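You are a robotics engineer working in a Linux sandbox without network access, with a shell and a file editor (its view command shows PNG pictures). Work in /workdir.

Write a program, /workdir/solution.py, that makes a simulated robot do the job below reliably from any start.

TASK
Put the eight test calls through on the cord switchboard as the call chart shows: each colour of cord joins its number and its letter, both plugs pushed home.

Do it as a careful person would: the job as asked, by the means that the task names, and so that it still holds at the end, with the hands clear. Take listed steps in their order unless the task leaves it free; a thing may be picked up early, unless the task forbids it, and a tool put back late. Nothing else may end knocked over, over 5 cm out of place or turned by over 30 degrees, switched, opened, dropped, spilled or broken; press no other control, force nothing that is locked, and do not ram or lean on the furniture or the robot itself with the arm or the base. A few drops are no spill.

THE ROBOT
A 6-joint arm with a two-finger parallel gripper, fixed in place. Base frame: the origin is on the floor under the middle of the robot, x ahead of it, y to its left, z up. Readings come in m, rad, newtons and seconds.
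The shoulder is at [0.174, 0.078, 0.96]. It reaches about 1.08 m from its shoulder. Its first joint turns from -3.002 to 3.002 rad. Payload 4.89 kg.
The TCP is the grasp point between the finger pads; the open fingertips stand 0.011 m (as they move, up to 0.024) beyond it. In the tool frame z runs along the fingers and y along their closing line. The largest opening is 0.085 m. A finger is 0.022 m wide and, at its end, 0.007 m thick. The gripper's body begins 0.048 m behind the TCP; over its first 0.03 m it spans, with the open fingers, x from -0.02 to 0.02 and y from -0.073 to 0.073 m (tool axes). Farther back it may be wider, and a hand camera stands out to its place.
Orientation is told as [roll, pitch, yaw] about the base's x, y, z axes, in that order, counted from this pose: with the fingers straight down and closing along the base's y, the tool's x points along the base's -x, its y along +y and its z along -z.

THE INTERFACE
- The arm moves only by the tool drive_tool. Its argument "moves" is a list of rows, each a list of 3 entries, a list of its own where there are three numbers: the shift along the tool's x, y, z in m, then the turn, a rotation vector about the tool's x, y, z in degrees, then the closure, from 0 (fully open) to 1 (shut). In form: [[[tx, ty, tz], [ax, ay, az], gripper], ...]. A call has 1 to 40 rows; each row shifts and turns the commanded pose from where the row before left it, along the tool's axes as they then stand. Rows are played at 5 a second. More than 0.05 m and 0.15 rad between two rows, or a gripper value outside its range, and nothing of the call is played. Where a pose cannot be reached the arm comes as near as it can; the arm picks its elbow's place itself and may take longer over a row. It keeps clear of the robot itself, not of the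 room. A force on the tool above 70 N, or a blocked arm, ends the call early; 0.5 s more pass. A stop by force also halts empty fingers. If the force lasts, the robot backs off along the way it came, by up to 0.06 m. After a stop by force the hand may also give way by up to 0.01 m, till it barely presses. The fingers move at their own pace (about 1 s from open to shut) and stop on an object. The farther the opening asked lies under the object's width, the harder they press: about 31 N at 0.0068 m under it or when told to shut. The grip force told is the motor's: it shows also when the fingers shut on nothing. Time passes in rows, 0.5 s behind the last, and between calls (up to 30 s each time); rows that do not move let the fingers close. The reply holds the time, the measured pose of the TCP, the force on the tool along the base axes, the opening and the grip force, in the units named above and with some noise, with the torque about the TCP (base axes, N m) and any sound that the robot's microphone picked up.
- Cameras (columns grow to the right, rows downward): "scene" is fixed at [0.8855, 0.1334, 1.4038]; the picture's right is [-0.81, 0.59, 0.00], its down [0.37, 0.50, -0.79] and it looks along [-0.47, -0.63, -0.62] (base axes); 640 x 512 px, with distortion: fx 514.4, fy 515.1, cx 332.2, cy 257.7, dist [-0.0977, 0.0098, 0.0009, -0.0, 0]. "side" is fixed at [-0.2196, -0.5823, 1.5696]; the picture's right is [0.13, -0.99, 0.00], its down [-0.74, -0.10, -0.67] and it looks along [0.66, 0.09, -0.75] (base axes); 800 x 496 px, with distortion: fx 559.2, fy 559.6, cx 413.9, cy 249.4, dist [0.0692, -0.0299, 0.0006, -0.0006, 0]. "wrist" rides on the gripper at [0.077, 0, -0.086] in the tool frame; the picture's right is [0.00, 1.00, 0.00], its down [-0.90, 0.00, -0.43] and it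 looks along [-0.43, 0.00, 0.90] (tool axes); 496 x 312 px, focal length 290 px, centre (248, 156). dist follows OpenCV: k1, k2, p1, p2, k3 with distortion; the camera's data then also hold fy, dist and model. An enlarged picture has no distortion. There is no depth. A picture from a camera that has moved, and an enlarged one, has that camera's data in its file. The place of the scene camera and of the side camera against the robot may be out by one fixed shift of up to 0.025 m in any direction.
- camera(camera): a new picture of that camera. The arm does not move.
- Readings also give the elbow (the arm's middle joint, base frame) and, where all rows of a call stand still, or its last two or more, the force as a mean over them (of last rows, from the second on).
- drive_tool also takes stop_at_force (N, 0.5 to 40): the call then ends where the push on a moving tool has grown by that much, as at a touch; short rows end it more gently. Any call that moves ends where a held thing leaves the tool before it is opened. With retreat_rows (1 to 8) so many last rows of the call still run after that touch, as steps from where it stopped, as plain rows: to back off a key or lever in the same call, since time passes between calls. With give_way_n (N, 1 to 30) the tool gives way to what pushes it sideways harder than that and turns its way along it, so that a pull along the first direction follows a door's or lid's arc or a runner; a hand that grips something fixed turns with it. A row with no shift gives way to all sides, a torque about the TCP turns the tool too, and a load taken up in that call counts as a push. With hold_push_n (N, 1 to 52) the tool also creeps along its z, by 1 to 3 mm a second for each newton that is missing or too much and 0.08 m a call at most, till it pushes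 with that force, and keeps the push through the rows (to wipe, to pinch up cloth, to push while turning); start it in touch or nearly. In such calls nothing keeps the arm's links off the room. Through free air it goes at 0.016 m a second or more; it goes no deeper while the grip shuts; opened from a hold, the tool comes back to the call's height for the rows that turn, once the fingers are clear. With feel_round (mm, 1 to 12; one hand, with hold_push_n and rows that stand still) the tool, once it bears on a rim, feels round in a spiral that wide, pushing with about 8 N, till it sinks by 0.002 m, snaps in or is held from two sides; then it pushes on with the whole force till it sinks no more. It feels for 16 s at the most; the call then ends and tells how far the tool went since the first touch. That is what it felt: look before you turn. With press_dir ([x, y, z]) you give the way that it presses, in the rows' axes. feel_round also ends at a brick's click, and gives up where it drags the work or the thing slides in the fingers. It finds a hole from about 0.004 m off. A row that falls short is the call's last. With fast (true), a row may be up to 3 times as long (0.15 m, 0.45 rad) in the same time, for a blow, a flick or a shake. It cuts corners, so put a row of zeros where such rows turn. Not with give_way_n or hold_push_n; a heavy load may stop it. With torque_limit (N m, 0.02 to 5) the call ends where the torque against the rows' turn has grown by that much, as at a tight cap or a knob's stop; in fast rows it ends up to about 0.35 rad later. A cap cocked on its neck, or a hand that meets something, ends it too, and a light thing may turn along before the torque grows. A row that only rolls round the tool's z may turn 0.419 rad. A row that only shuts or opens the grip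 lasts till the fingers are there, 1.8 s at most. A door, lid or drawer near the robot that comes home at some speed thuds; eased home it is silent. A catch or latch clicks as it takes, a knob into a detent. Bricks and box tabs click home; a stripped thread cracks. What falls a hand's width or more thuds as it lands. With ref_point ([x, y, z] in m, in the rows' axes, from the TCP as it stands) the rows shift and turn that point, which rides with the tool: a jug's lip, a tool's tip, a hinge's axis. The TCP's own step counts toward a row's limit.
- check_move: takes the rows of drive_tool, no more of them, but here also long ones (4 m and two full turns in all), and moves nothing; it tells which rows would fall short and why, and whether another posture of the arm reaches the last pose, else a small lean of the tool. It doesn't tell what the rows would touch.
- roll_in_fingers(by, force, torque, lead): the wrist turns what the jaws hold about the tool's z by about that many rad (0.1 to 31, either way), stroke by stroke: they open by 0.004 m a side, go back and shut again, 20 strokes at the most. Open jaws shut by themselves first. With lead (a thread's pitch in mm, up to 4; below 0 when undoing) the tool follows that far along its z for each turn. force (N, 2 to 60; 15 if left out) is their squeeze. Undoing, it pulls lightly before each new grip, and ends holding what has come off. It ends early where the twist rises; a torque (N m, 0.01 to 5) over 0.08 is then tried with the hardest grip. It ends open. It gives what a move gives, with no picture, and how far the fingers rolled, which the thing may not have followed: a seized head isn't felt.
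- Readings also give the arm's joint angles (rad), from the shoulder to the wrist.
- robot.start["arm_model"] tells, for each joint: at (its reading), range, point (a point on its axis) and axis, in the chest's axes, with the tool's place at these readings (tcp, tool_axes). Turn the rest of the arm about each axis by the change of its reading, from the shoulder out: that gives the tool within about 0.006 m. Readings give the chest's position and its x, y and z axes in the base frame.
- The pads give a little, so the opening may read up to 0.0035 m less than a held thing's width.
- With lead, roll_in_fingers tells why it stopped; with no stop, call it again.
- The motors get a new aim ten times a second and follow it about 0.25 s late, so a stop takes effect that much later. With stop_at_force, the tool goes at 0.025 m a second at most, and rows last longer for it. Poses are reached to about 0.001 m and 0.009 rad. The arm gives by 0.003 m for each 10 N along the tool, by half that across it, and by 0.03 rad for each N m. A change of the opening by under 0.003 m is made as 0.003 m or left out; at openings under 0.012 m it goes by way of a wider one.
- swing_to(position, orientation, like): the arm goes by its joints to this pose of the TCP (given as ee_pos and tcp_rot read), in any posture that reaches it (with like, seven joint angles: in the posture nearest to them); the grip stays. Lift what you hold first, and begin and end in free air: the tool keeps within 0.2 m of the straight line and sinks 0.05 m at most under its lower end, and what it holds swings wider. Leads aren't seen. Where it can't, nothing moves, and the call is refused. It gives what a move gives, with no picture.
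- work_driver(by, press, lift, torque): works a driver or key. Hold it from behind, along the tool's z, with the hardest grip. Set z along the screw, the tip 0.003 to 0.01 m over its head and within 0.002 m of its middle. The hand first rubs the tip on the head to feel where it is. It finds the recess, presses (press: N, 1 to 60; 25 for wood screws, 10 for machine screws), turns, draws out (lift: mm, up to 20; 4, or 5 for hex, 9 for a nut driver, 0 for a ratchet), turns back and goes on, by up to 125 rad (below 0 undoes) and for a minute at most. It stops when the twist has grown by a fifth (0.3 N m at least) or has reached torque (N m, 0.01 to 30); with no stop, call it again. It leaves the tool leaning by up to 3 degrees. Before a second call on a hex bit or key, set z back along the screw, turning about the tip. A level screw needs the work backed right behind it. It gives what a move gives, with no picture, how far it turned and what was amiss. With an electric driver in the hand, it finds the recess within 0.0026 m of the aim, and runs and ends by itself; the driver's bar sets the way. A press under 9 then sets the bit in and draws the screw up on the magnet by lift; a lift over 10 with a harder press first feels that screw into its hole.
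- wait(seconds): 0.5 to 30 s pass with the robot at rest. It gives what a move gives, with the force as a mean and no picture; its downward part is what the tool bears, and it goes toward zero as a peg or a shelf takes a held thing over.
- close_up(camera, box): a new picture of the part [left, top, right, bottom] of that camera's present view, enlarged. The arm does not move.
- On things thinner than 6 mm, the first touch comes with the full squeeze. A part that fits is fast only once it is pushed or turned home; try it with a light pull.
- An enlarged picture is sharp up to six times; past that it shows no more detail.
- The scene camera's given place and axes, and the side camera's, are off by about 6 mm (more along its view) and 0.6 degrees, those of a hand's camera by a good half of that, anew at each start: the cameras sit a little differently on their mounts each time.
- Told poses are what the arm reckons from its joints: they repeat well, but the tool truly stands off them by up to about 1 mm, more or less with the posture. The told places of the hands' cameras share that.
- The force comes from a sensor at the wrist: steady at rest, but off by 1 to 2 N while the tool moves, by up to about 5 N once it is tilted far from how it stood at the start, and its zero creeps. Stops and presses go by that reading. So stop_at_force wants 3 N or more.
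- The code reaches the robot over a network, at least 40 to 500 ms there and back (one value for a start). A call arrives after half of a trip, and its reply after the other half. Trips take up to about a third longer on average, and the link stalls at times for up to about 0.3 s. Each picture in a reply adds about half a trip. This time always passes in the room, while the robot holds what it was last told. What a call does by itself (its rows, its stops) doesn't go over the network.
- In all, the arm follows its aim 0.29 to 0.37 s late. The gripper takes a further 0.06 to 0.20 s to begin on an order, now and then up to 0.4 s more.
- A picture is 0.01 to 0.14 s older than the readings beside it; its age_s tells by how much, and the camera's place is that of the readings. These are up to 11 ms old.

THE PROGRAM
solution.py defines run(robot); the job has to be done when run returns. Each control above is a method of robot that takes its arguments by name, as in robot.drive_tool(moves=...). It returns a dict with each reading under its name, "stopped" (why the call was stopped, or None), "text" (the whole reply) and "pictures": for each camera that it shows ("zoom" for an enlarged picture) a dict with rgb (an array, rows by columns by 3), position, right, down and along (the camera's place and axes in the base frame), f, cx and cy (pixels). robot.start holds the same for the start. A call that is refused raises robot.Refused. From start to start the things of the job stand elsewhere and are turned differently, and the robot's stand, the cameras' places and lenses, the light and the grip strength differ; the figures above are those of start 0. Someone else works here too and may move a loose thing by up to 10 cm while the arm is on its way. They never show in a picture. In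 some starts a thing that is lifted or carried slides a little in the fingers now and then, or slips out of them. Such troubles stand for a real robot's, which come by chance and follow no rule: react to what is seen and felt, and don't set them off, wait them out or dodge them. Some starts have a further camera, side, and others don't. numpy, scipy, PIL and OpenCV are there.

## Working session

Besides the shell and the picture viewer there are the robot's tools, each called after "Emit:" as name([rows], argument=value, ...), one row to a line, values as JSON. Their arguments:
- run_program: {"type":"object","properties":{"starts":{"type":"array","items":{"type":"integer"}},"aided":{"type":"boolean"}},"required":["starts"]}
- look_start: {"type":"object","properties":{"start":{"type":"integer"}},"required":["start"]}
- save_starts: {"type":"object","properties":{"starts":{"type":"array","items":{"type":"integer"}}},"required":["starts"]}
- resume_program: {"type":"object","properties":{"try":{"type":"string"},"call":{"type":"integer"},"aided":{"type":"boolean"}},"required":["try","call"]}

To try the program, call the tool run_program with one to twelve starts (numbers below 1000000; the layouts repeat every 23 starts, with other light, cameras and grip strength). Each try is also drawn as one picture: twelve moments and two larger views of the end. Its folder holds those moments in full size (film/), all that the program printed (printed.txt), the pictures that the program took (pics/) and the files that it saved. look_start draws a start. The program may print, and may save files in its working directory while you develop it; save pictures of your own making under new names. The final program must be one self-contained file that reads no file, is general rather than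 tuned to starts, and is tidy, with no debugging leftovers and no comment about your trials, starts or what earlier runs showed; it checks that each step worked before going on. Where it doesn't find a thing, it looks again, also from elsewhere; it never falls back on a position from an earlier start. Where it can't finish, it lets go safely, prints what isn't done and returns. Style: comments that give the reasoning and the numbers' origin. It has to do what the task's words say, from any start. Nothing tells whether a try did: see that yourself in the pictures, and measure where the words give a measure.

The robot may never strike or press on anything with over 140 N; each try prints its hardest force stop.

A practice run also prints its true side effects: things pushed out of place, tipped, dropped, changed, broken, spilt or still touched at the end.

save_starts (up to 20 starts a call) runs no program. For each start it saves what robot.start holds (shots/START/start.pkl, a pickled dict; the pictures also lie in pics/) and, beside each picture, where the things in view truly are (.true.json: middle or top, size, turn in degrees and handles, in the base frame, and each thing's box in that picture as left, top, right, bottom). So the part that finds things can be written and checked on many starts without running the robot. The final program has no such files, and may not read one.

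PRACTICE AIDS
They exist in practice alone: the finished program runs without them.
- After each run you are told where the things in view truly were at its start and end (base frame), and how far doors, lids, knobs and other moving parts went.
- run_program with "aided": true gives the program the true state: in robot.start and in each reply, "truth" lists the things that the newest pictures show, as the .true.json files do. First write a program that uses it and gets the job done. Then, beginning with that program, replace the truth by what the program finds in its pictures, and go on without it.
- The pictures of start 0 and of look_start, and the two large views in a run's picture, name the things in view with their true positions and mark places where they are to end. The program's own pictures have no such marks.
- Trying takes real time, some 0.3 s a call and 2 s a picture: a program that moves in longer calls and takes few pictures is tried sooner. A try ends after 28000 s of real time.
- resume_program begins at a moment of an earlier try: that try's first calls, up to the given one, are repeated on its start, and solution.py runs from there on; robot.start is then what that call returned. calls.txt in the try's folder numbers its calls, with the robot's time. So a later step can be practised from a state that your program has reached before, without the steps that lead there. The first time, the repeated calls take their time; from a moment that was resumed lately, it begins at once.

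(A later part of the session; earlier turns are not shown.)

Emit:
run_program(starts=[26,27,28,29,30,31,33,34,35,36,39,48], aided=true)

```text
start 26: the program ran to its end; ended at 1233 s after 663 calls; force stops 0; side effects: none; picture: runs/014_start26/film.png
truly, at the start (base frame, m): red patch cord middle [0.126, -0.798, 0.743]; red patch plug middle [0.197, -0.697, 0.747], turned -46.0 degrees; red patch plug middle [0.228, -0.728, 0.747], turned 135.0 degrees; blue patch cord middle [0.696, -0.312, 0.744]; blue patch plug middle [0.6, -0.386, 0.747], turned 136.0 degrees; blue patch plug middle [0.628, -0.417, 0.747], turned 141.0 degrees; yellow patch cord middle [0.231, -0.931, 0.743]; yellow patch plug middle [0.31, -0.835, 0.747], turned 131.0 degrees; yellow patch plug middle [0.338, -0.869, 0.747], turned -50.0 degrees; green patch cord middle [0.516, -0.311, 0.743]; green patch plug middle [0.411, -0.38, 0.747], turned -48.0 degrees; green patch plug middle [0.443, -0.409, 0.747], turned -48.0 degrees; white patch cord middle [0.755, -0.323, 0.743]; white patch plug middle [0.688, -0.427, 0.747], turned 155.0 degrees; white patch plug middle [0.728, -0.444, 0.747], turned 158.0 degrees; orange patch cord middle [0.163, -0.848, 0.743]
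truly, at the end (base frame, m): red patch cord middle [0.528, -0.561, 0.875]; red patch plug middle [0.572, -0.505, 0.807], turned -47.0 degrees; red patch plug middle [0.465, -0.509, 0.807], turned -124.0 degrees; blue patch cord middle [0.587, -0.502, 0.829]; blue patch plug middle [0.524, -0.454, 0.807], turned 80.0 degrees; blue patch plug middle [0.543, -0.533, 0.807], turned 119.0 degrees; yellow patch cord middle [0.46, -0.629, 0.863]; yellow patch plug middle [0.378, -0.591, 0.807], turned -11.0 degrees; yellow patch plug middle [0.513, -0.56, 0.807], turned -48.0 degrees; green patch cord middle [0.517, -0.312, 0.743]; green patch plug middle [0.411, -0.38, 0.747], turned -48.0 degrees; green patch plug middle [0.443, -0.409, 0.747], turned 132.0 degrees; white patch cord middle [0.418, -0.679, 0.848]; white patch plug middle [0.32, -0.646, 0.807], turned 41.0 degrees; white patch plug middle [0.455, -0.615, 0.807], turned 131.0 degrees; orange patch cord middle [0.483, -0.596, 0.836]
14 seated t1232 ['yel:the pin does not find th', 'gre:the fingers came down on', 'gre:the fingers came down on', 'gre:the fingers came down on', 'gre:the fingers came down on', 'gre:the fingers came down on', 'gre:the fingers came down on']

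start 27: the program ran to its end; ended at 444 s after 205 calls; force stops 0; side effects: sb purple b is still touched; picture: runs/014_start27/film.png
truly, at the start (base frame, m): red patch cord middle [0.175, -0.71, 0.744]; red patch plug middle [0.217, -0.593, 0.747], turned -29.0 degrees; red patch plug middle [0.254, -0.615, 0.747], turned -35.0 degrees; blue patch cord middle [0.751, -0.227, 0.743]; blue patch plug middle [0.647, -0.293, 0.747], turned 133.0 degrees; blue patch plug middle [0.677, -0.325, 0.747], turned 133.0 degrees; yellow patch cord middle [0.343, -0.692, 0.743]; yellow patch plug middle [0.43, -0.601, 0.747], turned 110.0 degrees; yellow patch plug middle [0.445, -0.642, 0.747], turned -70.0 degrees; green patch cord middle [0.627, -0.077, 0.745]; green patch plug middle [0.528, -0.151, 0.747], turned 136.0 degrees; green patch plug middle [0.546, -0.167, 0.747], turned 130.0 degrees; white patch cord middle [0.813, -0.261, 0.743]; white patch plug middle [0.714, -0.335, 0.747], turned -44.0 degrees; white patch plug middle [0.745, -0.365, 0.747], turned 137.0 degrees; orange patch cord middle [0.21, -0.717, 0.745]
truly, at the end (base frame, m): red patch cord middle [0.175, -0.71, 0.744]; red patch plug middle [0.217, -0.593, 0.747], turned -29.0 degrees; red patch plug middle [0.254, -0.615, 0.747], turned -35.0 degrees; blue patch cord middle [0.57, -0.362, 0.852]; blue patch plug middle [0.515, -0.388, 0.807], turned 128.0 degrees; blue patch plug middle [0.504, -0.309, 0.807], turned -143.0 degrees; yellow patch cord middle [0.339, -0.69, 0.743]; yellow patch plug middle [0.43, -0.601, 0.747], turned 110.0 degrees; yellow patch plug middle [0.44, -0.642, 0.747], turned -71.0 degrees; green patch cord middle [0.671,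 -0.174, 0.743]; green patch plug middle [0.539, -0.146, 0.747], turned 86.0 degrees; green patch plug middle [0.561, -0.22, 0.747], turned -87.0 degrees; white patch cord middle [0.369, -0.529, 0.858]; white patch plug middle [0.282, -0.479, 0.807], turned -12.0 degrees; white patch plug middle [0.42, -0.461, 0.807], turned 127.0 degrees; orange patch cord middle [0.21, -0.717, 0.745]
Traceback (most recent call last):
  File "solution.py", line 1325, in step
    (self.first_plug if len(self.open_jacks(colour)) == 2 else self.second_plug)(*direct, jack)
    ~~~~~~~~~~~~~~~~~~~~~~~~~~~~~~~~~~~~~~~~~~~~~~~~~~~~~~~~~~~~~~~~~~~~~~~~~~~~^^^^^^^^^^^^^^^
  File "solution.py", line 1261, in first_plug
    self.carry(*way, over(start, HANG))
    ~~~~~~~~~~^^^^^^^^^^^^^^^^^^^^^^^^^
  File "solution.py", line 1132, in carry
    raise Setback("the plug left the fingers or the arm was stopped")
<run_path>.Setback: the plug left the fingers or the arm was stopped

During handling of the above exception, another exception occurred:

Traceback (most recent call last):
  File "solution.py", line 1355, in connect
    self.let_go()
    ~~~~~~~~~~~^^
  File "solution.py", line 1179, in let_go
    self.travel(self.before(self.origin), 0.2)
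    ~~~~~~~~~~~^^^^^^^^^^^^^^^^^^^^^^^^^^^^^^^
  File "solution.py", line 924, in travel
    raise Setback("the arm was stopped on its way")
<run_path>.Setback: the arm was stopped on its way
4 seated t444 ['pur:the plug left the finger']

start 28: the program ran to its end; ended at 1091 s after 536 calls; force stops 0; side effects: none; picture: runs/014_start28/film.png
truly, at the start (base frame, m): red patch cord middle [0.194, -0.784, 0.743]; red patch plug middle [0.265, -0.684, 0.747], turned -46.0 degrees; red patch plug middle [0.296, -0.715, 0.747], turned 134.0 degrees; blue patch cord middle [0.76, -0.457, 0.746]; blue patch plug middle [0.647, -0.504, 0.747], turned 121.0 degrees; blue patch plug middle [0.67, -0.542, 0.747], turned -59.0 degrees; yellow patch cord middle [0.268, -0.918, 0.743]; yellow patch plug middle [0.358, -0.834, 0.747], turned 123.0 degrees; yellow patch plug middle [0.382, -0.87, 0.747], turned -57.0 degrees; green patch cord middle [0.671, -0.184, 0.743]; green patch plug middle [0.572, -0.259, 0.747], turned -43.0 degrees; green patch plug middle [0.604, -0.288, 0.747], turned 137.0 degrees; white patch cord middle [0.838, -0.371, 0.743]; white patch plug middle [0.739, -0.446, 0.747], turned -42.0 degrees; white patch plug middle [0.772, -0.476, 0.747], turned 138.0 degrees; orange patch cord middle [0.344, -0.807, 0.743]
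truly, at the end (base frame, m): red patch cord middle [0.539, -0.521, 0.872]; red patch plug middle [0.58, -0.463, 0.807], turned -45.0 degrees; red patch plug middle [0.474, -0.471, 0.807], turned -115.0 degrees; blue patch cord middle [0.599, -0.466, 0.835]; blue patch plug middle [0.552, -0.491, 0.807], turned 137.0 degrees; blue patch plug middle [0.53, -0.414, 0.807], turned -170.0 degrees; yellow patch cord middle [0.477, -0.588, 0.858]; yellow patch plug middle [0.524, -0.52, 0.807], turned -46.0 degrees; yellow patch plug middle [0.391, -0.557, 0.807], turned -97.0 degrees; green patch cord middle [0.554, -0.518, 0.828]; green patch plug middle [0.502, -0.443, 0.807], turned 82.0 degrees; green patch plug middle [0.496, -0.549, 0.807], turned 136.0 degrees; white patch cord middle [0.431, -0.646, 0.83]; white patch plug middle [0.469, -0.577, 0.807], turned 135.0 degrees; white patch plug middle [0.335, -0.615, 0.807], turned -170.0 degrees; orange patch cord middle [0.503, -0.561, 0.853]
16 seated t1090 []

start 29: the program ran to its end; ended at 1183 s after 576 calls; force stops 0; side effects: none; picture: runs/014_start29/film.png
truly, at the start (base frame, m): red patch cord middle [0.13, -0.77, 0.743]; red patch plug middle [0.206, -0.672, 0.747], turned -48.0 degrees; red patch plug middle [0.235, -0.705, 0.747], turned 133.0 degrees; blue patch cord middle [0.708, -0.32, 0.743]; blue patch plug middle [0.61, -0.396, 0.747], turned 139.0 degrees; blue patch plug middle [0.643, -0.425, 0.747], turned 139.0 degrees; yellow patch cord middle [0.256, -0.915, 0.745]; yellow patch plug middle [0.364, -0.852, 0.747], turned 114.0 degrees; yellow patch plug middle [0.377, -0.894, 0.748], turned 146.0 degrees; green patch cord middle [0.605, -0.206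, 0.743]; green patch plug middle [0.501, -0.274, 0.747], turned -47.0 degrees; green patch plug middle [0.531, -0.306, 0.747], turned 134.0 degrees; white patch cord middle [0.769, -0.348, 0.743]; white patch plug middle [0.691, -0.444, 0.747], turned -29.0 degrees; white patch plug middle [0.729, -0.465, 0.747], turned 151.0 degrees; orange patch cord middle [0.286, -0.898, 0.743]
truly, at the end (base frame, m): red patch cord middle [0.491, -0.515, 0.874]; red patch plug middle [0.53, -0.456, 0.807], turned -41.0 degrees; red patch plug middle [0.425, -0.468, 0.807], turned -116.0 degrees; blue patch cord middle [0.542, -0.449, 0.828]; blue patch plug middle [0.479, -0.409, 0.807], turned 50.0 degrees; blue patch plug middle [0.503, -0.485, 0.807], turned 138.0 degrees; yellow patch cord middle [0.432, -0.583, 0.855]; yellow patch plug middle [0.476, -0.515, 0.807], turned -44.0 degrees; yellow patch plug middle [0.344, -0.556, 0.807], turned -96.0 degrees; green patch cord middle [0.508, -0.51, 0.83]; green patch plug middle [0.452, -0.438, 0.807], turned 83.0 degrees; green patch plug middle [0.449, -0.545, 0.807], turned 137.0 degrees; white patch cord middle [0.383, -0.644, 0.833]; white patch plug middle [0.29, -0.616, 0.807], turned -14.0 degrees; white patch plug middle [0.422, -0.574, 0.807], turned 137.0 degrees; orange patch cord middle [0.453, -0.56, 0.868]
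14 seated t1183 ['bla:no loose black plug in s', 'bla:no loose black plug in s', 'bla:no loose black plug in s', 'bla:no loose black plug in s', 'bla:no loose black plug in s', 'bla:no loose black plug in s']

start 30: the program ran to its end; ended at 1542 s after 892 calls; force stops 0; side effects: none; picture: runs/014_start30/film.png
truly, at the start (base frame, m): red patch cord middle [0.251, -0.83, 0.743]; red patch plug middle [0.304, -0.719, 0.747], turned -36.0 degrees; red patch plug middle [0.34, -0.745, 0.747], turned 144.0 degrees; blue patch cord middle [0.805, -0.361, 0.743]; blue patch plug middle [0.703, -0.431, 0.747], turned 135.0 degrees; blue patch plug middle [0.734, -0.462, 0.747], turned 135.0 degrees; yellow patch cord middle [0.423, -0.888, 0.743]; yellow patch plug middle [0.484, -0.78, 0.747], turned 141.0 degrees; yellow patch plug middle [0.518, -0.808, 0.747], turned -40.0 degrees; green patch cord middle [0.723, -0.257, 0.744]; green patch plug middle [0.605, -0.301, 0.747], turned 117.0 degrees; green patch plug middle [0.626, -0.331, 0.747], turned 124.0 degrees; white patch cord middle [0.801, -0.467, 0.743]; white patch plug middle [0.709, -0.551, 0.747], turned -38.0 degrees; white patch plug middle [0.744, -0.578, 0.747], turned 143.0 degrees; orange patch cord middle [0.298, -0.913, 0.743]
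truly, at the end (base frame, m): red patch cord middle [0.593, -0.558, 0.847]; red patch plug middle [0.637, -0.502, 0.807], turned -53.0 degrees; red patch plug middle [0.53, -0.505, 0.807], turned -137.0 degrees; blue patch cord middle [0.656, -0.526, 0.813]; blue patch plug middle [0.589, -0.45, 0.807], turned 30.0 degrees; blue patch plug middle [0.607, -0.529, 0.807], turned 136.0 degrees; yellow patch cord middle [0.52, -0.622, 0.858]; yellow patch plug middle [0.442, -0.586, 0.807], turned 71.0 degrees; yellow patch plug middle [0.578, -0.556, 0.807], turned -59.0 degrees; green patch cord middle [0.622, -0.625, 0.786]; green patch plug middle [0.748, -0.563, 0.747], turned -18.0 degrees; green patch plug middle [0.548, -0.583, 0.807], turned 128.0 degrees; white patch cord middle [0.467, -0.679, 0.833]; white patch plug middle [0.383, -0.64, 0.807], turned -29.0 degrees; white patch plug middle [0.519, -0.61, 0.807], turned 130.0 degrees; orange patch cord middle [0.544, -0.6, 0.83]
14 seated t1541 ['gre:the fingers came down on', 'gre:the fingers came down on', 'gre:the fingers came down on', 'gre:the fingers came down on', 'gre:the pin does not find th', 'gre:the pin does not find th', 'pur:the pin does not find th', 'pur:no loose purple plug in ', 'pur:the fingers came down on', 'pur:the fingers came down on', 'pur:the pin does not find th', 'pur:the pin does not find th']

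start 31: the program ran to its end; ended at 1125 s after 571 calls; force stops 0; side effects: none; picture: runs/014_start31/film.png
truly, at the start (base frame, m): red patch cord middle [0.107, -0.787, 0.743]; red patch plug middle [0.191, -0.697, 0.747], turned -54.0 degrees; red patch plug middle [0.218, -0.732, 0.747], turned 127.0 degrees; blue patch cord middle [0.7, -0.317, 0.743]; blue patch plug middle [0.605, -0.396, 0.747], turned 140.0 degrees; blue patch plug middle [0.638, -0.424, 0.747], turned 140.0 degrees; yellow patch cord middle [0.397, -0.878, 0.743]; yellow patch plug middle [0.393, -0.754, 0.747], turned 172.0 degrees; yellow patch plug middle [0.437, -0.76, 0.747], turned -9.0 degrees; green patch cord middle [0.599, -0.215, 0.743]; green patch plug middle [0.496, -0.284, 0.747], turned -47.0 degrees; green patch plug middle [0.527, -0.315, 0.747], turned 134.0 degrees; white patch cord middle [0.775, -0.459, 0.743]; white patch plug middle [0.663, -0.512, 0.747], turned -55.0 degrees; white patch plug middle [0.688, -0.548, 0.747], turned 125.0 degrees; orange patch cord middle [0.215, -0.919, 0.743]
truly, at the end (base frame, m): red patch cord middle [0.461, -0.503, 0.872]; red patch plug middle [0.395, -0.46, 0.807], turned 55.0 degrees; red patch plug middle [0.498, -0.436, 0.807], turned -35.0 degrees; blue patch cord middle [0.508, -0.427, 0.829]; blue patch plug middle [0.441, -0.395, 0.807], turned 55.0 degrees; blue patch plug middle [0.475, -0.468, 0.807], turned 144.0 degrees; yellow patch cord middle [0.397, -0.878, 0.743]; yellow patch plug middle [0.393, -0.754, 0.747], turned 172.0 degrees; yellow patch plug middle [0.437, -0.76, 0.747], turned -9.0 degrees; green patch cord middle [0.483, -0.492, 0.831]; green patch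 plug middle [0.418, -0.428, 0.807], turned 90.0 degrees; green patch plug middle [0.428, -0.533, 0.807], turned 145.0 degrees; white patch cord middle [0.377, -0.643, 0.839]; white patch plug middle [0.405, -0.566, 0.807], turned 145.0 degrees; white patch plug middle [0.278, -0.623, 0.807], turned -167.0 degrees; orange patch cord middle [0.427, -0.549, 0.832]
Traceback (most recent call last):
  File "solution.py", line 1398, in run
    job.view_from(c,0.3,-UP-job.board.axes[:,1]+sw*job.board.axes[:,0],[0]); job.arm.zoom(job.rectangle(c,(0.08,0.06)))
    ~~~~~~~~~~~~~^^^^^^^^^^^^^^^^^^^^^^^^^^^^^^^^^^^^^^^^^^^^^^^^^^^^^^^^^^
  File "solution.py", line 936, in view_from
    return self.travel(pose)
           ~~~~~~~~~~~^^^^^^
  File "solution.py", line 924, in travel
    raise Setback("the arm was stopped on its way")
<run_path>.Setback: the arm was stopped on its way
14 seated t1125 ['gre:the fingers came down on', 'gre:the fingers came down on', 'gre:the fingers came down on', 'yel:no free place on the tab', 'yel:no free place on the tab', 'yel:no free place on the tab', 'yel:no free place on the tab', 'yel:no free place on the tab', 'yel:no free place on the tab', 'whi:the fingers did not clos']

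start 33: the program ran to its end; ended at 1050 s after 535 calls; force stops 0; side effects: none; picture: runs/014_start33/film.png
truly, at the start (base frame, m): red patch cord middle [0.194, -0.638, 0.743]; red patch plug middle [0.268, -0.54, 0.747], turned -52.0 degrees; red patch plug middle [0.298, -0.572, 0.747], turned 152.0 degrees; blue patch cord middle [0.774, -0.188, 0.743]; blue patch plug middle [0.672, -0.259, 0.747], turned 135.0 degrees; blue patch plug middle [0.703, -0.29, 0.747], turned 135.0 degrees; yellow patch cord middle [0.374, -0.766, 0.743]; yellow patch plug middle [0.417, -0.649, 0.747], turned 150.0 degrees; yellow patch plug middle [0.455, -0.672, 0.747], turned -31.0 degrees; green patch cord middle [0.663, -0.015, 0.743]; green patch plug middle [0.581, -0.108, 0.747], turned -34.0 degrees; green patch plug middle [0.619, -0.131, 0.747], turned 149.0 degrees; white patch cord middle [0.828, -0.306, 0.743]; white patch plug middle [0.719, -0.364, 0.747], turned -52.0 degrees; white patch plug middle [0.746, -0.399, 0.747], turned 128.0 degrees; orange patch cord middle [0.252, -0.728, 0.743]
truly, at the end (base frame, m): red patch cord middle [0.557, -0.38, 0.875]; red patch plug middle [0.493, -0.335, 0.807], turned 51.0 degrees; red patch plug middle [0.597, -0.316, 0.807], turned -39.0 degrees; blue patch cord middle [0.611, -0.317, 0.826]; blue patch plug middle [0.543, -0.273, 0.807], turned 52.0 degrees; blue patch plug middle [0.572, -0.348, 0.807], turned 142.0 degrees; yellow patch cord middle [0.506, -0.452, 0.86]; yellow patch plug middle [0.547, -0.379, 0.807], turned -40.0 degrees; yellow patch plug middle [0.418, -0.429, 0.807], turned -92.0 degrees; green patch cord middle [0.577, -0.374, 0.827]; green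 patch plug middle [0.518, -0.304, 0.807], turned 86.0 degrees; green patch plug middle [0.523, -0.41, 0.807], turned 142.0 degrees; white patch cord middle [0.466, -0.515, 0.832]; white patch plug middle [0.498, -0.442, 0.807], turned 142.0 degrees; white patch plug middle [0.368, -0.492, 0.807], turned -165.0 degrees; orange patch cord middle [0.532, -0.422, 0.852]
16 seated t1050 ['gre:the pin does not find th']

start 34: the program ran to its end; ended at 1174 s after 581 calls; force stops 0; side effects: none; picture: runs/014_start34/film.png
truly, at the start (base frame, m): red patch cord middle [0.27, -0.739, 0.743]; red patch plug middle [0.33, -0.631, 0.747], turned -40.0 degrees; red patch plug middle [0.364, -0.659, 0.747], turned 141.0 degrees; blue patch cord middle [0.813, -0.377, 0.743]; blue patch plug middle [0.703, -0.434, 0.747], turned 128.0 degrees; blue patch plug middle [0.73, -0.469, 0.747], turned 128.0 degrees; yellow patch cord middle [0.48, -0.811, 0.743]; yellow patch plug middle [0.519, -0.693, 0.747], turned 152.0 degrees; yellow patch plug middle [0.558, -0.714, 0.747], turned -28.0 degrees; green patch cord middle [0.742, -0.14, 0.743]; green patch plug middle [0.637, -0.205, 0.747], turned -49.0 degrees; green patch plug middle [0.666, -0.238, 0.747], turned 132.0 degrees; white patch cord middle [0.961, -0.334, 0.743]; white patch plug middle [0.838, -0.345, 0.747], turned -76.0 degrees; white patch plug middle [0.85, -0.39, 0.747], turned -72.0 degrees; orange patch cord middle [0.315, -0.812, 0.743]
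truly, at the end (base frame, m): red patch cord middle [0.613, -0.435, 0.877]; red patch plug middle [0.548, -0.384, 0.807], turned 43.0 degrees; red patch plug middle [0.654, -0.377, 0.807], turned -46.0 degrees; blue patch cord middle [0.673, -0.371, 0.833]; blue patch plug middle [0.625, -0.405, 0.807], turned 137.0 degrees; blue patch plug middle [0.605, -0.327, 0.807], turned -136.0 degrees; yellow patch cord middle [0.547, -0.499, 0.862]; yellow patch plug middle [0.597, -0.433, 0.807], turned -47.0 degrees; yellow patch plug middle [0.462, -0.467, 0.807], turned -99.0 degrees; green patch cord middle [0.628, -0.429, 0.828]; green patch plug middle [0.576, -0.355, 0.807], turned 76.0 degrees; green patch plug middle [0.568, -0.461, 0.807], turned 135.0 degrees; white patch cord middle [0.583, -0.53, 0.785]; white patch plug middle [0.475, -0.622, 0.747], turned 136.0 degrees; white patch plug middle [0.54, -0.489, 0.807], turned 167.0 degrees; orange patch cord middle [0.574, -0.472, 0.853]
15 seated t1173 ['whi:no way to take hold of a', 'whi:no way to take hold of a', 'whi:no way to take hold of a', 'whi:no way to take hold of a', 'whi:no way to take hold of a', 'whi:no way to take hold of a']

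start 35: the program ran to its end; ended at 747 s after 457 calls; force stops 0; side effects: sb yellow a is still touched; picture: runs/014_start35/film.png
truly, at the start (base frame, m): red patch cord middle [0.131, -0.786, 0.743]; red patch plug middle [0.201, -0.684, 0.747], turned -46.0 degrees; red patch plug middle [0.232, -0.716, 0.747], turned 136.0 degrees; blue patch cord middle [0.709, -0.316, 0.743]; blue patch plug middle [0.606, -0.385, 0.747], turned 134.0 degrees; blue patch plug middle [0.637, -0.417, 0.747], turned 135.0 degrees; yellow patch cord middle [0.305, -0.9, 0.743]; yellow patch plug middle [0.418, -0.849, 0.747], turned 104.0 degrees; yellow patch plug middle [0.429, -0.892, 0.747], turned -76.0 degrees; green patch cord middle [0.53, -0.31, 0.743]; green patch plug middle [0.425, -0.349, 0.747], turned -77.0 degrees; green patch plug middle [0.435, -0.392, 0.747], turned 103.0 degrees; white patch cord middle [0.77, -0.382, 0.743]; white patch plug middle [0.666, -0.45, 0.747], turned -47.0 degrees; white patch plug middle [0.697, -0.482, 0.747], turned 134.0 degrees; orange patch cord middle [0.176, -0.89, 0.743]
truly, at the end (base frame, m): red patch cord middle [0.131, -0.786, 0.743]; red patch plug middle [0.201, -0.684, 0.747], turned -45.0 degrees; red patch plug middle [0.232, -0.716, 0.747], turned 135.0 degrees; blue patch cord middle [0.575, -0.556, 0.784]; blue patch plug middle [0.66, -0.432, 0.747], turned -34.0 degrees; blue patch plug middle [0.525, -0.527, 0.807], turned 140.0 degrees; yellow patch cord middle [0.577, -0.547, 0.842]; yellow patch plug middle [0.5, -0.559, 0.896], turned -44.0 degrees; yellow patch plug middle [0.653, -0.402, 0.755], turned 161.0 degrees; green patch cord middle [0.475, -0.518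, 0.836]; green patch plug middle [0.468, -0.584, 0.807], turned 138.0 degrees; green patch plug middle [0.475, -0.479, 0.81], turned 63.0 degrees; white patch cord middle [0.77, -0.382, 0.743]; white patch plug middle [0.667, -0.451, 0.747], turned -46.0 degrees; white patch plug middle [0.697, -0.482, 0.747], turned 134.0 degrees; orange patch cord middle [0.468, -0.597, 0.828]
Traceback (most recent call last):
  File "solution.py", line 1266, in first_plug
    self.seat(hold, jack, yaw)
    ~~~~~~~~~^^^^^^^^^^^^^^^^^
  File "solution.py", line 1220, in seat
    mouth = self.enter(hold, jack, yaw)
  File "solution.py", line 1216, in enter
    raise Setback("the pin does not find the jack")
<run_path>.Setback: the pin does not find the jack

During handling of the above exception, another exception occurred:

Traceback (most recent call last):
  File "solution.py", line 1355, in connect
    self.let_go()
    ~~~~~~~~~~~^^
  File "solution.py", line 1179, in let_go
    self.travel(self.before(self.origin), 0.2)
    ~~~~~~~~~~~^^^^^^^^^^^^^^^^^^^^^^^^^^^^^^^
  File "solution.py", line 918, in travel
    raise Setback("no clear way to a pose")
<run_path>.Setback: no clear way to a pose
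7 seated t747 ['gre:the pin does not find th', 'blu:no way to take hold of a', 'blu:no way to take hold of a', 'blu:no way to take hold of a', 'blu:no way to take hold of a', 'blu:no way to take hold of a', 'blu:no way to take hold of a', 'yel:the pin does not find th']

start 36: the program ran to its end; ended at 386 s after 258 calls; force stops 0; side effects: none; picture: runs/014_start36/film.png
truly, at the start (base frame, m): red patch cord middle [0.044, -0.792, 0.743]; red patch plug middle [0.115, -0.69, 0.747], turned -45.0 degrees; red patch plug middle [0.146, -0.721, 0.747], turned 135.0 degrees; blue patch cord middle [0.632, -0.33, 0.743]; blue patch plug middle [0.53, -0.4, 0.747], turned 135.0 degrees; blue patch plug middle [0.561, -0.431, 0.747], turned 135.0 degrees; yellow patch cord middle [0.166, -0.902, 0.743]; yellow patch plug middle [0.239, -0.802, 0.747], turned 134.0 degrees; yellow patch plug middle [0.269, -0.834, 0.747], turned -46.0 degrees; green patch cord middle [0.522, -0.203, 0.744]; green patch plug middle [0.416, -0.267, 0.747], turned 130.0 degrees; green patch plug middle [0.445, -0.299, 0.747], turned 134.0 degrees; white patch cord middle [0.724, -0.384, 0.743]; white patch plug middle [0.626, -0.461, 0.747], turned -42.0 degrees; white patch plug middle [0.659, -0.49, 0.747], turned 138.0 degrees; orange patch cord middle [0.113, -0.838, 0.743]
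truly, at the end (base frame, m): red patch cord middle [0.044, -0.792, 0.743]; red patch plug middle [0.115, -0.69, 0.747], turned -45.0 degrees; red patch plug middle [0.146, -0.721, 0.747], turned 135.0 degrees; blue patch cord middle [0.632, -0.33, 0.743]; blue patch plug middle [0.53, -0.4, 0.747], turned 135.0 degrees; blue patch plug middle [0.561, -0.431, 0.747], turned 135.0 degrees; yellow patch cord middle [0.166, -0.902, 0.743]; yellow patch plug middle [0.239, -0.802, 0.747], turned 134.0 degrees; yellow patch plug middle [0.269, -0.834, 0.747], turned -46.0 degrees; green patch cord middle [0.522, -0.203, 0.744]; green patch plug middle [0.416, -0.267, 0.747], turned 130.0 degrees; green patch plug middle [0.445, -0.299, 0.747], turned 134.0 degrees; white patch cord middle [0.724, -0.384, 0.743]; white patch plug middle [0.626, -0.461, 0.747], turned -42.0 degrees; white patch plug middle [0.659, -0.49, 0.747], turned 138.0 degrees; orange patch cord middle [0.371, -0.551, 0.869]
Traceback (most recent call last):
  File "solution.py", line 1398, in run
    job.view_from(c,0.3,-UP-job.board.axes[:,1]+sw*job.board.axes[:,0],[0]); job.arm.zoom(job.rectangle(c,(0.08,0.06)))
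    ~~~~~~~~~~~~~^^^^^^^^^^^^^^^^^^^^^^^^^^^^^^^^^^^^^^^^^^^^^^^^^^^^^^^^^^
  File "solution.py", line 936, in view_from
    return self.travel(pose)
           ~~~~~~~~~~~^^^^^^
  File "solution.py", line 924, in travel
    raise Setback("the arm was stopped on its way")
<run_path>.Setback: the arm was stopped on its way
2 seated t386 ['ora:the arm was stopped on i', 'ora:the arm was stopped on i', 'ora:the arm was stopped on i', 'ora:the arm was stopped on i', 'ora:the arm was stopped on i', 'ora:the arm was stopped on i', 'ora:the arm was stopped on i', 'ora:the arm was stopped on i', 'ora:the arm was stopped on i', 'ora:the arm was stopped on i', 'ora:the arm was stopped on i', 'ora:the arm was stopped on i', 'ora:the arm was stopped on i', 'ora:the arm was stopped on i', 'ora:the arm was stopped on i', 'ora:the arm was stopped on i', 'ora:the arm was stopped on i', 'ora:the arm was stopped on i', 'ora:the arm was stopped on i', 'ora:the arm was stopped on i', 'ora:the arm was stopped on i', 'ora:the arm was stopped on i', 'ora:the arm was stopped on i', 'ora:the arm was stopped on i', 'ora:the arm was stopped on i', 'ora:the arm was stopped on i', 'ora:the arm was stopped on i', 'ora:the arm was stopped on i', 'ora:the arm was stopped on i', 'ora:the arm was stopped on i', 'ora:the arm was stopped on i', 'ora:the arm was stopped on i', 'ora:the arm was stopped on i', 'ora:the arm was stopped on i', 'ora:the arm was stopped on i', 'ora:the arm was stopped on i', 'ora:the arm was stopped on i', 'ora:the arm was stopped on i', 'ora:the arm was stopped on i', 'ora:the arm was stopped on i', 'ora:the arm was stopped on i', 'ora:the arm was stopped on i', 'ora:the arm was stopped on i', 'ora:the arm was stopped on i', 'ora:the arm was stopped on i', 'ora:the arm was stopped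 on i', 'ora:the arm was stopped on i', 'ora:the arm was stopped on i', 'ora:the arm was stopped on i', 'ora:the arm was stopped on i', 'ora:the arm was stopped on i', 'ora:the arm was stopped on i', 'ora:the arm was stopped on i', 'ora:the arm was stopped on i', 'ora:the arm was stopped on i', 'ora:the arm was stopped on i', 'ora:the arm was stopped on i', 'ora:the arm was stopped on i']

start 39: the program ran to its end; ended at 1439 s after 639 calls; force stops 0; side effects: none; picture: runs/014_start39/film.png
truly, at the start (base frame, m): red patch cord middle [0.245, -0.861, 0.748]; red patch plug middle [0.307, -0.757, 0.747], turned 153.0 degrees; red patch plug middle [0.334, -0.783, 0.747], turned 128.0 degrees; blue patch cord middle [0.846, -0.34, 0.743]; blue patch plug middle [0.744, -0.41, 0.747], turned 135.0 degrees; blue patch plug middle [0.775, -0.441, 0.747], turned 135.0 degrees; yellow patch cord middle [0.416, -0.861, 0.743]; yellow patch plug middle [0.494, -0.765, 0.747], turned 132.0 degrees; yellow patch plug middle [0.522, -0.798, 0.747], turned -49.0 degrees; green patch cord middle [0.708, -0.253, 0.743]; green patch plug middle [0.601, -0.314, 0.747], turned -51.0 degrees; green patch plug middle [0.629, -0.348, 0.747], turned 130.0 degrees; white patch cord middle [0.902, -0.513, 0.743]; white patch plug middle [0.804, -0.588, 0.747], turned -43.0 degrees; white patch plug middle [0.836, -0.618, 0.747], turned 138.0 degrees; orange patch cord middle [0.265, -0.899, 0.743]
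truly, at the end (base frame, m): red patch cord middle [0.585, -0.547, 0.851]; red patch plug middle [0.527, -0.507, 0.807], turned -124.0 degrees; red patch plug middle [0.633, -0.523, 0.807], turned 124.0 degrees; blue patch cord middle [0.652, -0.52, 0.832]; blue patch plug middle [0.599, -0.544, 0.807], turned 126.0 degrees; blue patch plug middle [0.595, -0.464, 0.807], turned -147.0 degrees; yellow patch cord middle [0.458, -0.546, 0.846]; yellow patch plug middle [0.427, -0.572, 0.807], turned -153.0 degrees; yellow patch plug middle [0.565, -0.566, 0.807], turned -89.0 degrees; green patch cord middle [0.597, -0.57, 0.831]; green patch plug middle [0.561, -0.485, 0.807], turned 69.0 degrees; green patch plug middle [0.532, -0.588, 0.807], turned 124.0 degrees; white patch cord middle [0.437, -0.664, 0.84]; white patch plug middle [0.359, -0.615, 0.807], turned 51.0 degrees; white patch plug middle [0.498, -0.609, 0.807], turned 120.0 degrees; orange patch cord middle [0.531, -0.607, 0.878]
16 seated t1438 ['yel:the pin does not find th', 'yel:no loose yellow plug in ', 'ora:the fingers came down on', 'ora:the fingers came down on']

start 48: the program ran to its end; ended at 1262 s after 664 calls; force stops 0; side effects: none; picture: runs/014_start48/film.png
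truly, at the start (base frame, m): red patch cord middle [0.174, -0.737, 0.743]; red patch plug middle [0.25, -0.64, 0.747], turned -49.0 degrees; red patch plug middle [0.279, -0.673, 0.747], turned 132.0 degrees; blue patch cord middle [0.786, -0.254, 0.744]; blue patch plug middle [0.69, -0.327, 0.747], turned -43.0 degrees; blue patch plug middle [0.719, -0.362, 0.747], turned -40.0 degrees; yellow patch cord middle [0.283, -0.846, 0.744]; yellow patch plug middle [0.372, -0.763, 0.747], turned 127.0 degrees; yellow patch plug middle [0.4, -0.797, 0.747], turned 123.0 degrees; green patch cord middle [0.567, -0.163, 0.742]; green patch plug middle [0.496, -0.265, 0.747], turned 156.0 degrees; green patch plug middle [0.536, -0.283, 0.747], turned 156.0 degrees; white patch cord middle [0.85, -0.312, 0.743]; white patch plug middle [0.744, -0.376, 0.747], turned -50.0 degrees; white patch plug middle [0.772, -0.409, 0.747], turned 131.0 degrees; orange patch cord middle [0.253, -0.796, 0.744]
truly, at the end (base frame, m): red patch cord middle [0.617, -0.496, 0.824]; red patch plug middle [0.549, -0.451, 0.807], turned 38.0 degrees; red patch plug middle [0.655, -0.455, 0.807], turned -52.0 degrees; blue patch cord middle [0.67, -0.46, 0.828]; blue patch plug middle [0.611, -0.401, 0.807], turned 58.0 degrees; blue patch plug middle [0.624, -0.48, 0.807], turned 133.0 degrees; yellow patch cord middle [0.532, -0.565, 0.862]; yellow patch plug middle [0.456, -0.527, 0.807], turned 125.0 degrees; yellow patch plug middle [0.593, -0.506, 0.807], turned -51.0 degrees; green patch cord middle [0.625, -0.513, 0.824]; green patch plug middle [0.58, -0.426, 0.807], turned 78.0 degrees; green patch plug middle [0.563, -0.531, 0.807], turned 112.0 degrees; white patch cord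 middle [0.592, -0.569, 0.793]; white patch plug middle [0.532, -0.556, 0.807], turned 165.0 degrees; white patch plug middle [0.521, -0.686, 0.747], turned -43.0 degrees; orange patch cord middle [0.566, -0.538, 0.859]
15 seated t1261 ['whi:the pin does not find th', 'whi:no loose white plug in s', 'whi:no loose white plug in s', 'whi:the fingers came down on', 'whi:the fingers came down on', 'whi:the fingers came down on']
```

```bash
cd /workdir/runs; grep -v "raise\|pregrasp" 014_start36/log.txt | grep -m3 -B3 "call " | cut -c1-200; echo; grep -v "raise\|pregrasp" 014_start27/log.txt | tail -9 | cut -c1-200; echo; tail -2 014_start31/log.txt | cut -c1-200; for r in 014_*; do echo -n "$r: "; grep -c "TAP" $r/log.txt; done | tr '\n' ' '
```

```text
[78 t142] hand [0.15, 0.0, 0.38] q 0.90 ring [0.26, -0.39, 0.0]
[79 t144] enter 10.8 [0.23, -0.33, 2.8] True
[80 t147] push 37.6 [-1.35, 0.52, 20.7] snap 0.0147
   call 83 None REACH None [-0.7, 1.2, -0.1] 0.0243
   call 84 None REACH None [-0.6, 2.2, -0.3] 0.0852
[84 t153] SETBACK orange the arm was stopped on its way
   call 87 None REACH None [-0.6, 1.9, -0.6] 0.0849

[175 t370] fetch to [0.24, -0.04, -0.05] -157
[184 t390] grip [0.09, 0.1, 0.37] 0.0028 39.5 [-0.2, 0.2, 2.2]
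[193 t410] located purple [([0.204, 0.061, -0.053], -178, 0), ([0.239, -0.056, -0.053], -147, 0)]
[193 t410] direct 7 [55.0, 0.0] 0.03
[201 t428] grip [-0.48, 0.43, 0.46] 0.0148 39.7 [0.0, -0.1, 0.2]
[201 t428] landing [-0.35, -0.04, -0.05] cross True
   call 203 None REACH None [4.2, 0.2, 1.8] 0.0148
[203 t443] SETBACK purple the plug left the fingers or the arm was stopped
   call 205 None REACH None [4.6, 0.3, 1.7] 0.0148

   call 570 None REACH None [2.2, 0.8, -1.9] 0.0244
   call 571 None REACH None [2.0, 0.6, -1.9] 0.0851
014_start26: 8 014_start27: 0 014_start28: 0 014_start29: 0 014_start30: 22 014_start31: 0 014_start33: 4 014_start34: 0 014_start35: 9 014_start36: 0 014_start39: 4 014_start48: 8 
```

```bash
cd /workdir/dev; ls; wc -l src/*.py order.py dbg.py; cat build.sh; cat src/a_head.py src/b_board.py
```

```text
build.sh
dbg.py
devutil.py
exp1.py
exp2.py
exp3.py
exp4.py
exp5.py
expcommon.py
geo.py
lib.py
m0.png
m1.png
m2.png
m4.png
montage.py
old
order.py
pm.py
src
t1.py
t10.py
t11.py
t12.py
t13.py
t14.py
t15.py
t16.py
t17.py
t18.py
t2.py
t3.py
t4.py
t5.py
t6.py
t7.py
t8.py
t9.py
tr.sh
  108 src/a_head.py
  107 src/b_board.py
  157 src/c_arm.py
  243 src/d_plug.py
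   84 src/e_chart.py
  172 src/f_room.py
  160 src/g_lookout.py
  324 src/h_job.py
    1 order.py
   47 dbg.py
 1403 total
#!/bin/bash
# usage: build.sh files...
cd /workdir/dev
cat src/[a-y]_*.py > lib.py
cat lib.py "$@" > ../solution.py
python3 -m py_compile ../solution.py; rm -rf ../__pycache__
from copy import copy
from functools import lru_cache

import cv2
import numpy as np
from scipy.optimize import least_squares, linear_sum_assignment
from scipy.spatial.transform import Rotation

UP = np.array([0.0, 0.0, 1.0])
TOOL_AT_ZERO = np.diag([-1.0, 1.0, -1.0])   # the tool's axes at roll = pitch = yaw = 0

PITCH = 0.040
ROW_GAP = 0.070
RING_R = 0.0086
BOARD_HALF = np.array([0.171, 0.073])
BOARD_HEIGHT = 0.060
JACKS = "12345678ABCDEFGH"


def unit(v):
    return v / np.linalg.norm(v, axis=-1, keepdims=True)


def level(yaw):
    """The level unit vector with this heading."""
    return np.array([np.cos(yaw), np.sin(yaw), 0.0])


def heading(v):
    return float(np.arctan2(v[1], v[0]))


def wrap(angle):
    return (angle + np.pi) % (2 * np.pi) - np.pi


def turn(rotvec):
    return Rotation.from_rotvec(rotvec).as_matrix()


def hand_axes(yaw, tilt):
    """Tool axes with a level closing line: x heads for yaw, z tips that way by tilt."""
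    ahead = level(yaw)
    z = ahead * np.sin(tilt) - UP * np.cos(tilt)
    x = ahead * np.cos(tilt) + UP * np.sin(tilt)
    return np.column_stack([x, np.cross(z, x), z])


class View:
    """A picture with its camera."""

    def __init__(self, picture):
        self.rgb = np.asarray(picture["rgb"], np.float32)
        self.position = np.array(picture["position"], float)
        axes = np.column_stack([picture[k] for k in ("right", "down", "along")])
        self.axes = Rotation.from_matrix(axes).as_matrix()
        self.told = (self.position, self.axes)
        self.focal = np.array([picture["f"], picture.get("fy", picture["f"])], float)
        self.centre = np.array([picture["cx"], picture["cy"]], float) - 0.5
        self.dist = picture.get("dist")
        self.size = np.array(self.rgb.shape[1::-1])

    def remount(self, error):
        """Correct the told pose by a shift and a turn in the camera's own axes."""
        position, axes = self.told
        self.position = position + axes @ error[:3]
        self.axes = axes @ turn(error[3:])
        return self

    def pixels(self, points):
        seen = (points - self.position) @ self.axes
        depth = np.maximum(seen[..., 2], 1e-3)
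        x, y = seen[..., 0] / depth, seen[..., 1] / depth
        if self.dist is not None:
            k1, k2, p1, p2, k3 = self.dist
            r2 = np.minimum(x * x + y * y, 1.5)   # the polynomial folds back far outside the picture
            gain = 1 + r2 * (k1 + r2 * (k2 + r2 * k3))
            x, y = (x * gain + 2 * p1 * x * y + p2 * (r2 + 2 * x * x),
                    y * gain + p1 * (r2 + 2 * y * y) + 2 * p2 * x * y)
        return np.stack([x, y], -1) * self.focal + self.centre

    def rays(self, pixels):
        flat = (np.asarray(pixels, float).reshape(-1, 2) - self.centre) / self.focal
        if self.dist is not None:
            flat = cv2.undistortPoints(flat[:, None], np.eye(3), np.array(self.dist, float))[:, 0]
        return unit(np.column_stack([flat, np.ones(len(flat))]) @ self.axes.T)

    def on_level(self, pixels, height):
        rays = self.rays(pixels)
        return self.position + rays * ((height - self.position[2]) / rays[:, 2:])

    def inside(self, pixels, margin=0):
        return np.all((pixels >= margin) & (pixels <= self.size - 1 - margin), axis=-1)

    def sample(self, pixels, image=None):
        """Colours (or values of image) at a two-dimensional array of pixel places."""
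        image = self.rgb if image is None else image
        pixels = np.clip(pixels, -5000, 5000).astype(np.float32)
        return cv2.remap(image, pixels[..., 0], pixels[..., 1], cv2.INTER_LINEAR,
                         borderMode=cv2.BORDER_REPLICATE)


def plane_grid(centre, right, down, half, step):
    """Points of a plane, as an array of rows and columns."""
    across = np.arange(-half[0], half[0] + step / 2, step)
    along = np.arange(-half[1], half[1] + step / 2, step)
    return centre + across[None, :, None] * right + along[:, None, None] * down


class Board:
    """The switchboard: x runs from jack 8 to jack 1, y from the numbers to the letters."""

    def __init__(self, x, y, top, yaw):
        self.pose = np.array([x, y, top, yaw], float)
        self.centre, self.top, self.yaw = self.pose[:3], top, yaw
        self.table = top - BOARD_HEIGHT
        self.axes = turn(UP * yaw)
        index = np.arange(16)
        flat = np.column_stack([(3.5 - index % 8) * PITCH, (index // 8 - 0.5) * ROW_GAP, 0 * index])
        self.jacks = self.centre + flat @ self.axes.T

    def jack(self, name):
        return self.jacks[JACKS.index(name)]

    def local(self, points):
        return (points - self.centre) @ self.axes


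def brassiness(rgb):
    """How yellow a pixel is, whatever its brightness."""
    return (0.5 * (rgb[..., 0] + rgb[..., 1]) - rgb[..., 2]) / (rgb.mean(-1) + 25)


def find_board(view, top, centre, half):
    step = 0.002
    grid = plane_grid(np.append(centre[:2], top), level(0), level(np.pi / 2), (half, half), step)
    pixels = view.pixels(grid)
    rgb = view.sample(pixels)
    yellow = brassiness(rgb)
    yellow = cv2.GaussianBlur(yellow, (0, 0), 2.5) - cv2.GaussianBlur(yellow, (0, 0), 6)
    peak = (yellow == cv2.dilate(yellow, np.ones((9, 9)))) & (yellow > 0.03) & view.inside(pixels, 3)
    spots = grid[peak][np.argsort(-yellow[peak])[:150]]
    best = (0, None)
    gaps = np.linalg.norm(spots[:, None] - spots, axis=-1)
    for a, b in zip(*np.nonzero(abs(gaps - 3 * PITCH) < 0.008)):
        yaw = heading(spots[b] - spots[a])
        if (spots[a] @ level(yaw + np.pi / 2)) > 0:
            continue
        model = Board(0, 0, 0, yaw).jacks
        scale = gaps[a, b] / (3 * PITCH)
        for anchor in (3, 4, 5, 6, 7, 11, 12, 13, 14, 15):
            placed = spots[a] + (model - model[anchor]) * scale
            miss = np.linalg.norm(placed[:, None] - spots, axis=-1).min(1)
            score = np.clip(1.5 - miss / 0.004, 0, 1).sum()
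            if score > best[0]:
                best = (score, Board(*placed.mean(0), yaw))
    return best


def ring_centre(view, guess, search):
    """The pixel of a jack's middle, from the outer edge of its brass ring, or None."""
    step = 0.00025
    if not view.inside(view.pixels(guess), 2):
        return None
    half = RING_R + 0.003 + search
    grid = plane_grid(guess, level(0), level(np.pi / 2), (half, half), 2 * step)
    radius = np.hypot(*np.mgrid[-21:22, -21:22]) * 2 * step
    ring = ((radius > 0.55 * RING_R) & (radius < RING_R)).astype(np.float32)
    match = cv2.matchTemplate(brassiness(view.sample(view.pixels(grid))), ring, cv2.TM_CCOEFF_NORMED)
    _, quality, _, (col, row) = cv2.minMaxLoc(match)
    if quality < 0.5:
        return None
    centre = grid[row + 21, col + 21]
    angles = np.linspace(0, 2 * np.pi, 48, endpoint=False)
    spokes = np.column_stack([np.cos(angles), np.sin(angles), 0 * angles])
    radii = RING_R + np.arange(-8, 9) * step
    for _ in range(2):
        pixels = view.pixels(centre + spokes[:, None] * radii[:, None])
        light = view.sample(pixels)[..., :2].mean(-1)
        fall = np.maximum(light[:, :-1] - light[:, 1:], 0) ** 2
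        edge = fall @ (radii[:-1] + step / 2) / (fall.sum(1) + 1e-9)
        good = view.inside(pixels).all(1) & (light[:, :6].max(1) > 1.25 * light[:, -6:].min(1) + 5)
        design = np.column_stack([spokes[:, :2], np.ones(len(spokes))])
        for limit in (0.0008, 0.0004, 0.0003):
            if good.sum() < 32:
                return None
            fit = np.linalg.lstsq(design[good], edge[good], rcond=None)[0]
            good &= abs(design @ fit - edge) < limit
        centre = centre + np.append(fit[:2], 0)
    return view.pixels(centre) if abs(fit[2] - RING_R) < 0.001 else None


def see_rings(view, board, search):
    found = [(k, ring_centre(view, jack, search)) for k, jack in enumerate(board.jacks)]
    found = [(k, pixel) for k, pixel in found if pixel is not None]
    return view, np.array([k for k, _ in found], int), np.array([p for _, p in found]).reshape(-1, 2)


def fit_board(sightings, board, mount, free_mount=True):
    """The board's pose and the wrist camera's mounting error that explain the rings best."""
    spread = np.array([0.004] * 3 + [0.006] * 3) * (1 if free_mount else 1e-3)

    def misses(guess):
        jacks = Board(*guess[:4]).jacks
        parts = [(guess[4:] - mount) / spread * 0.3]
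        for view, index, pixels in sightings:
            view.remount(guess[4:])
            metres = np.linalg.norm(jacks[index] - view.position, axis=1) / view.focal[0]
            parts.append(((view.pixels(jacks[index]) - pixels) * metres[:, None]).ravel() / 0.0003)
        return np.concatenate(parts)

    fit = least_squares(misses, np.append(board.pose, mount), loss="soft_l1", x_scale=0.001)
    error = 0.0003 * np.sqrt(np.mean(misses(fit.x)[6:] ** 2))
    return Board(*fit.x[:4]), fit.x[4:], error
```

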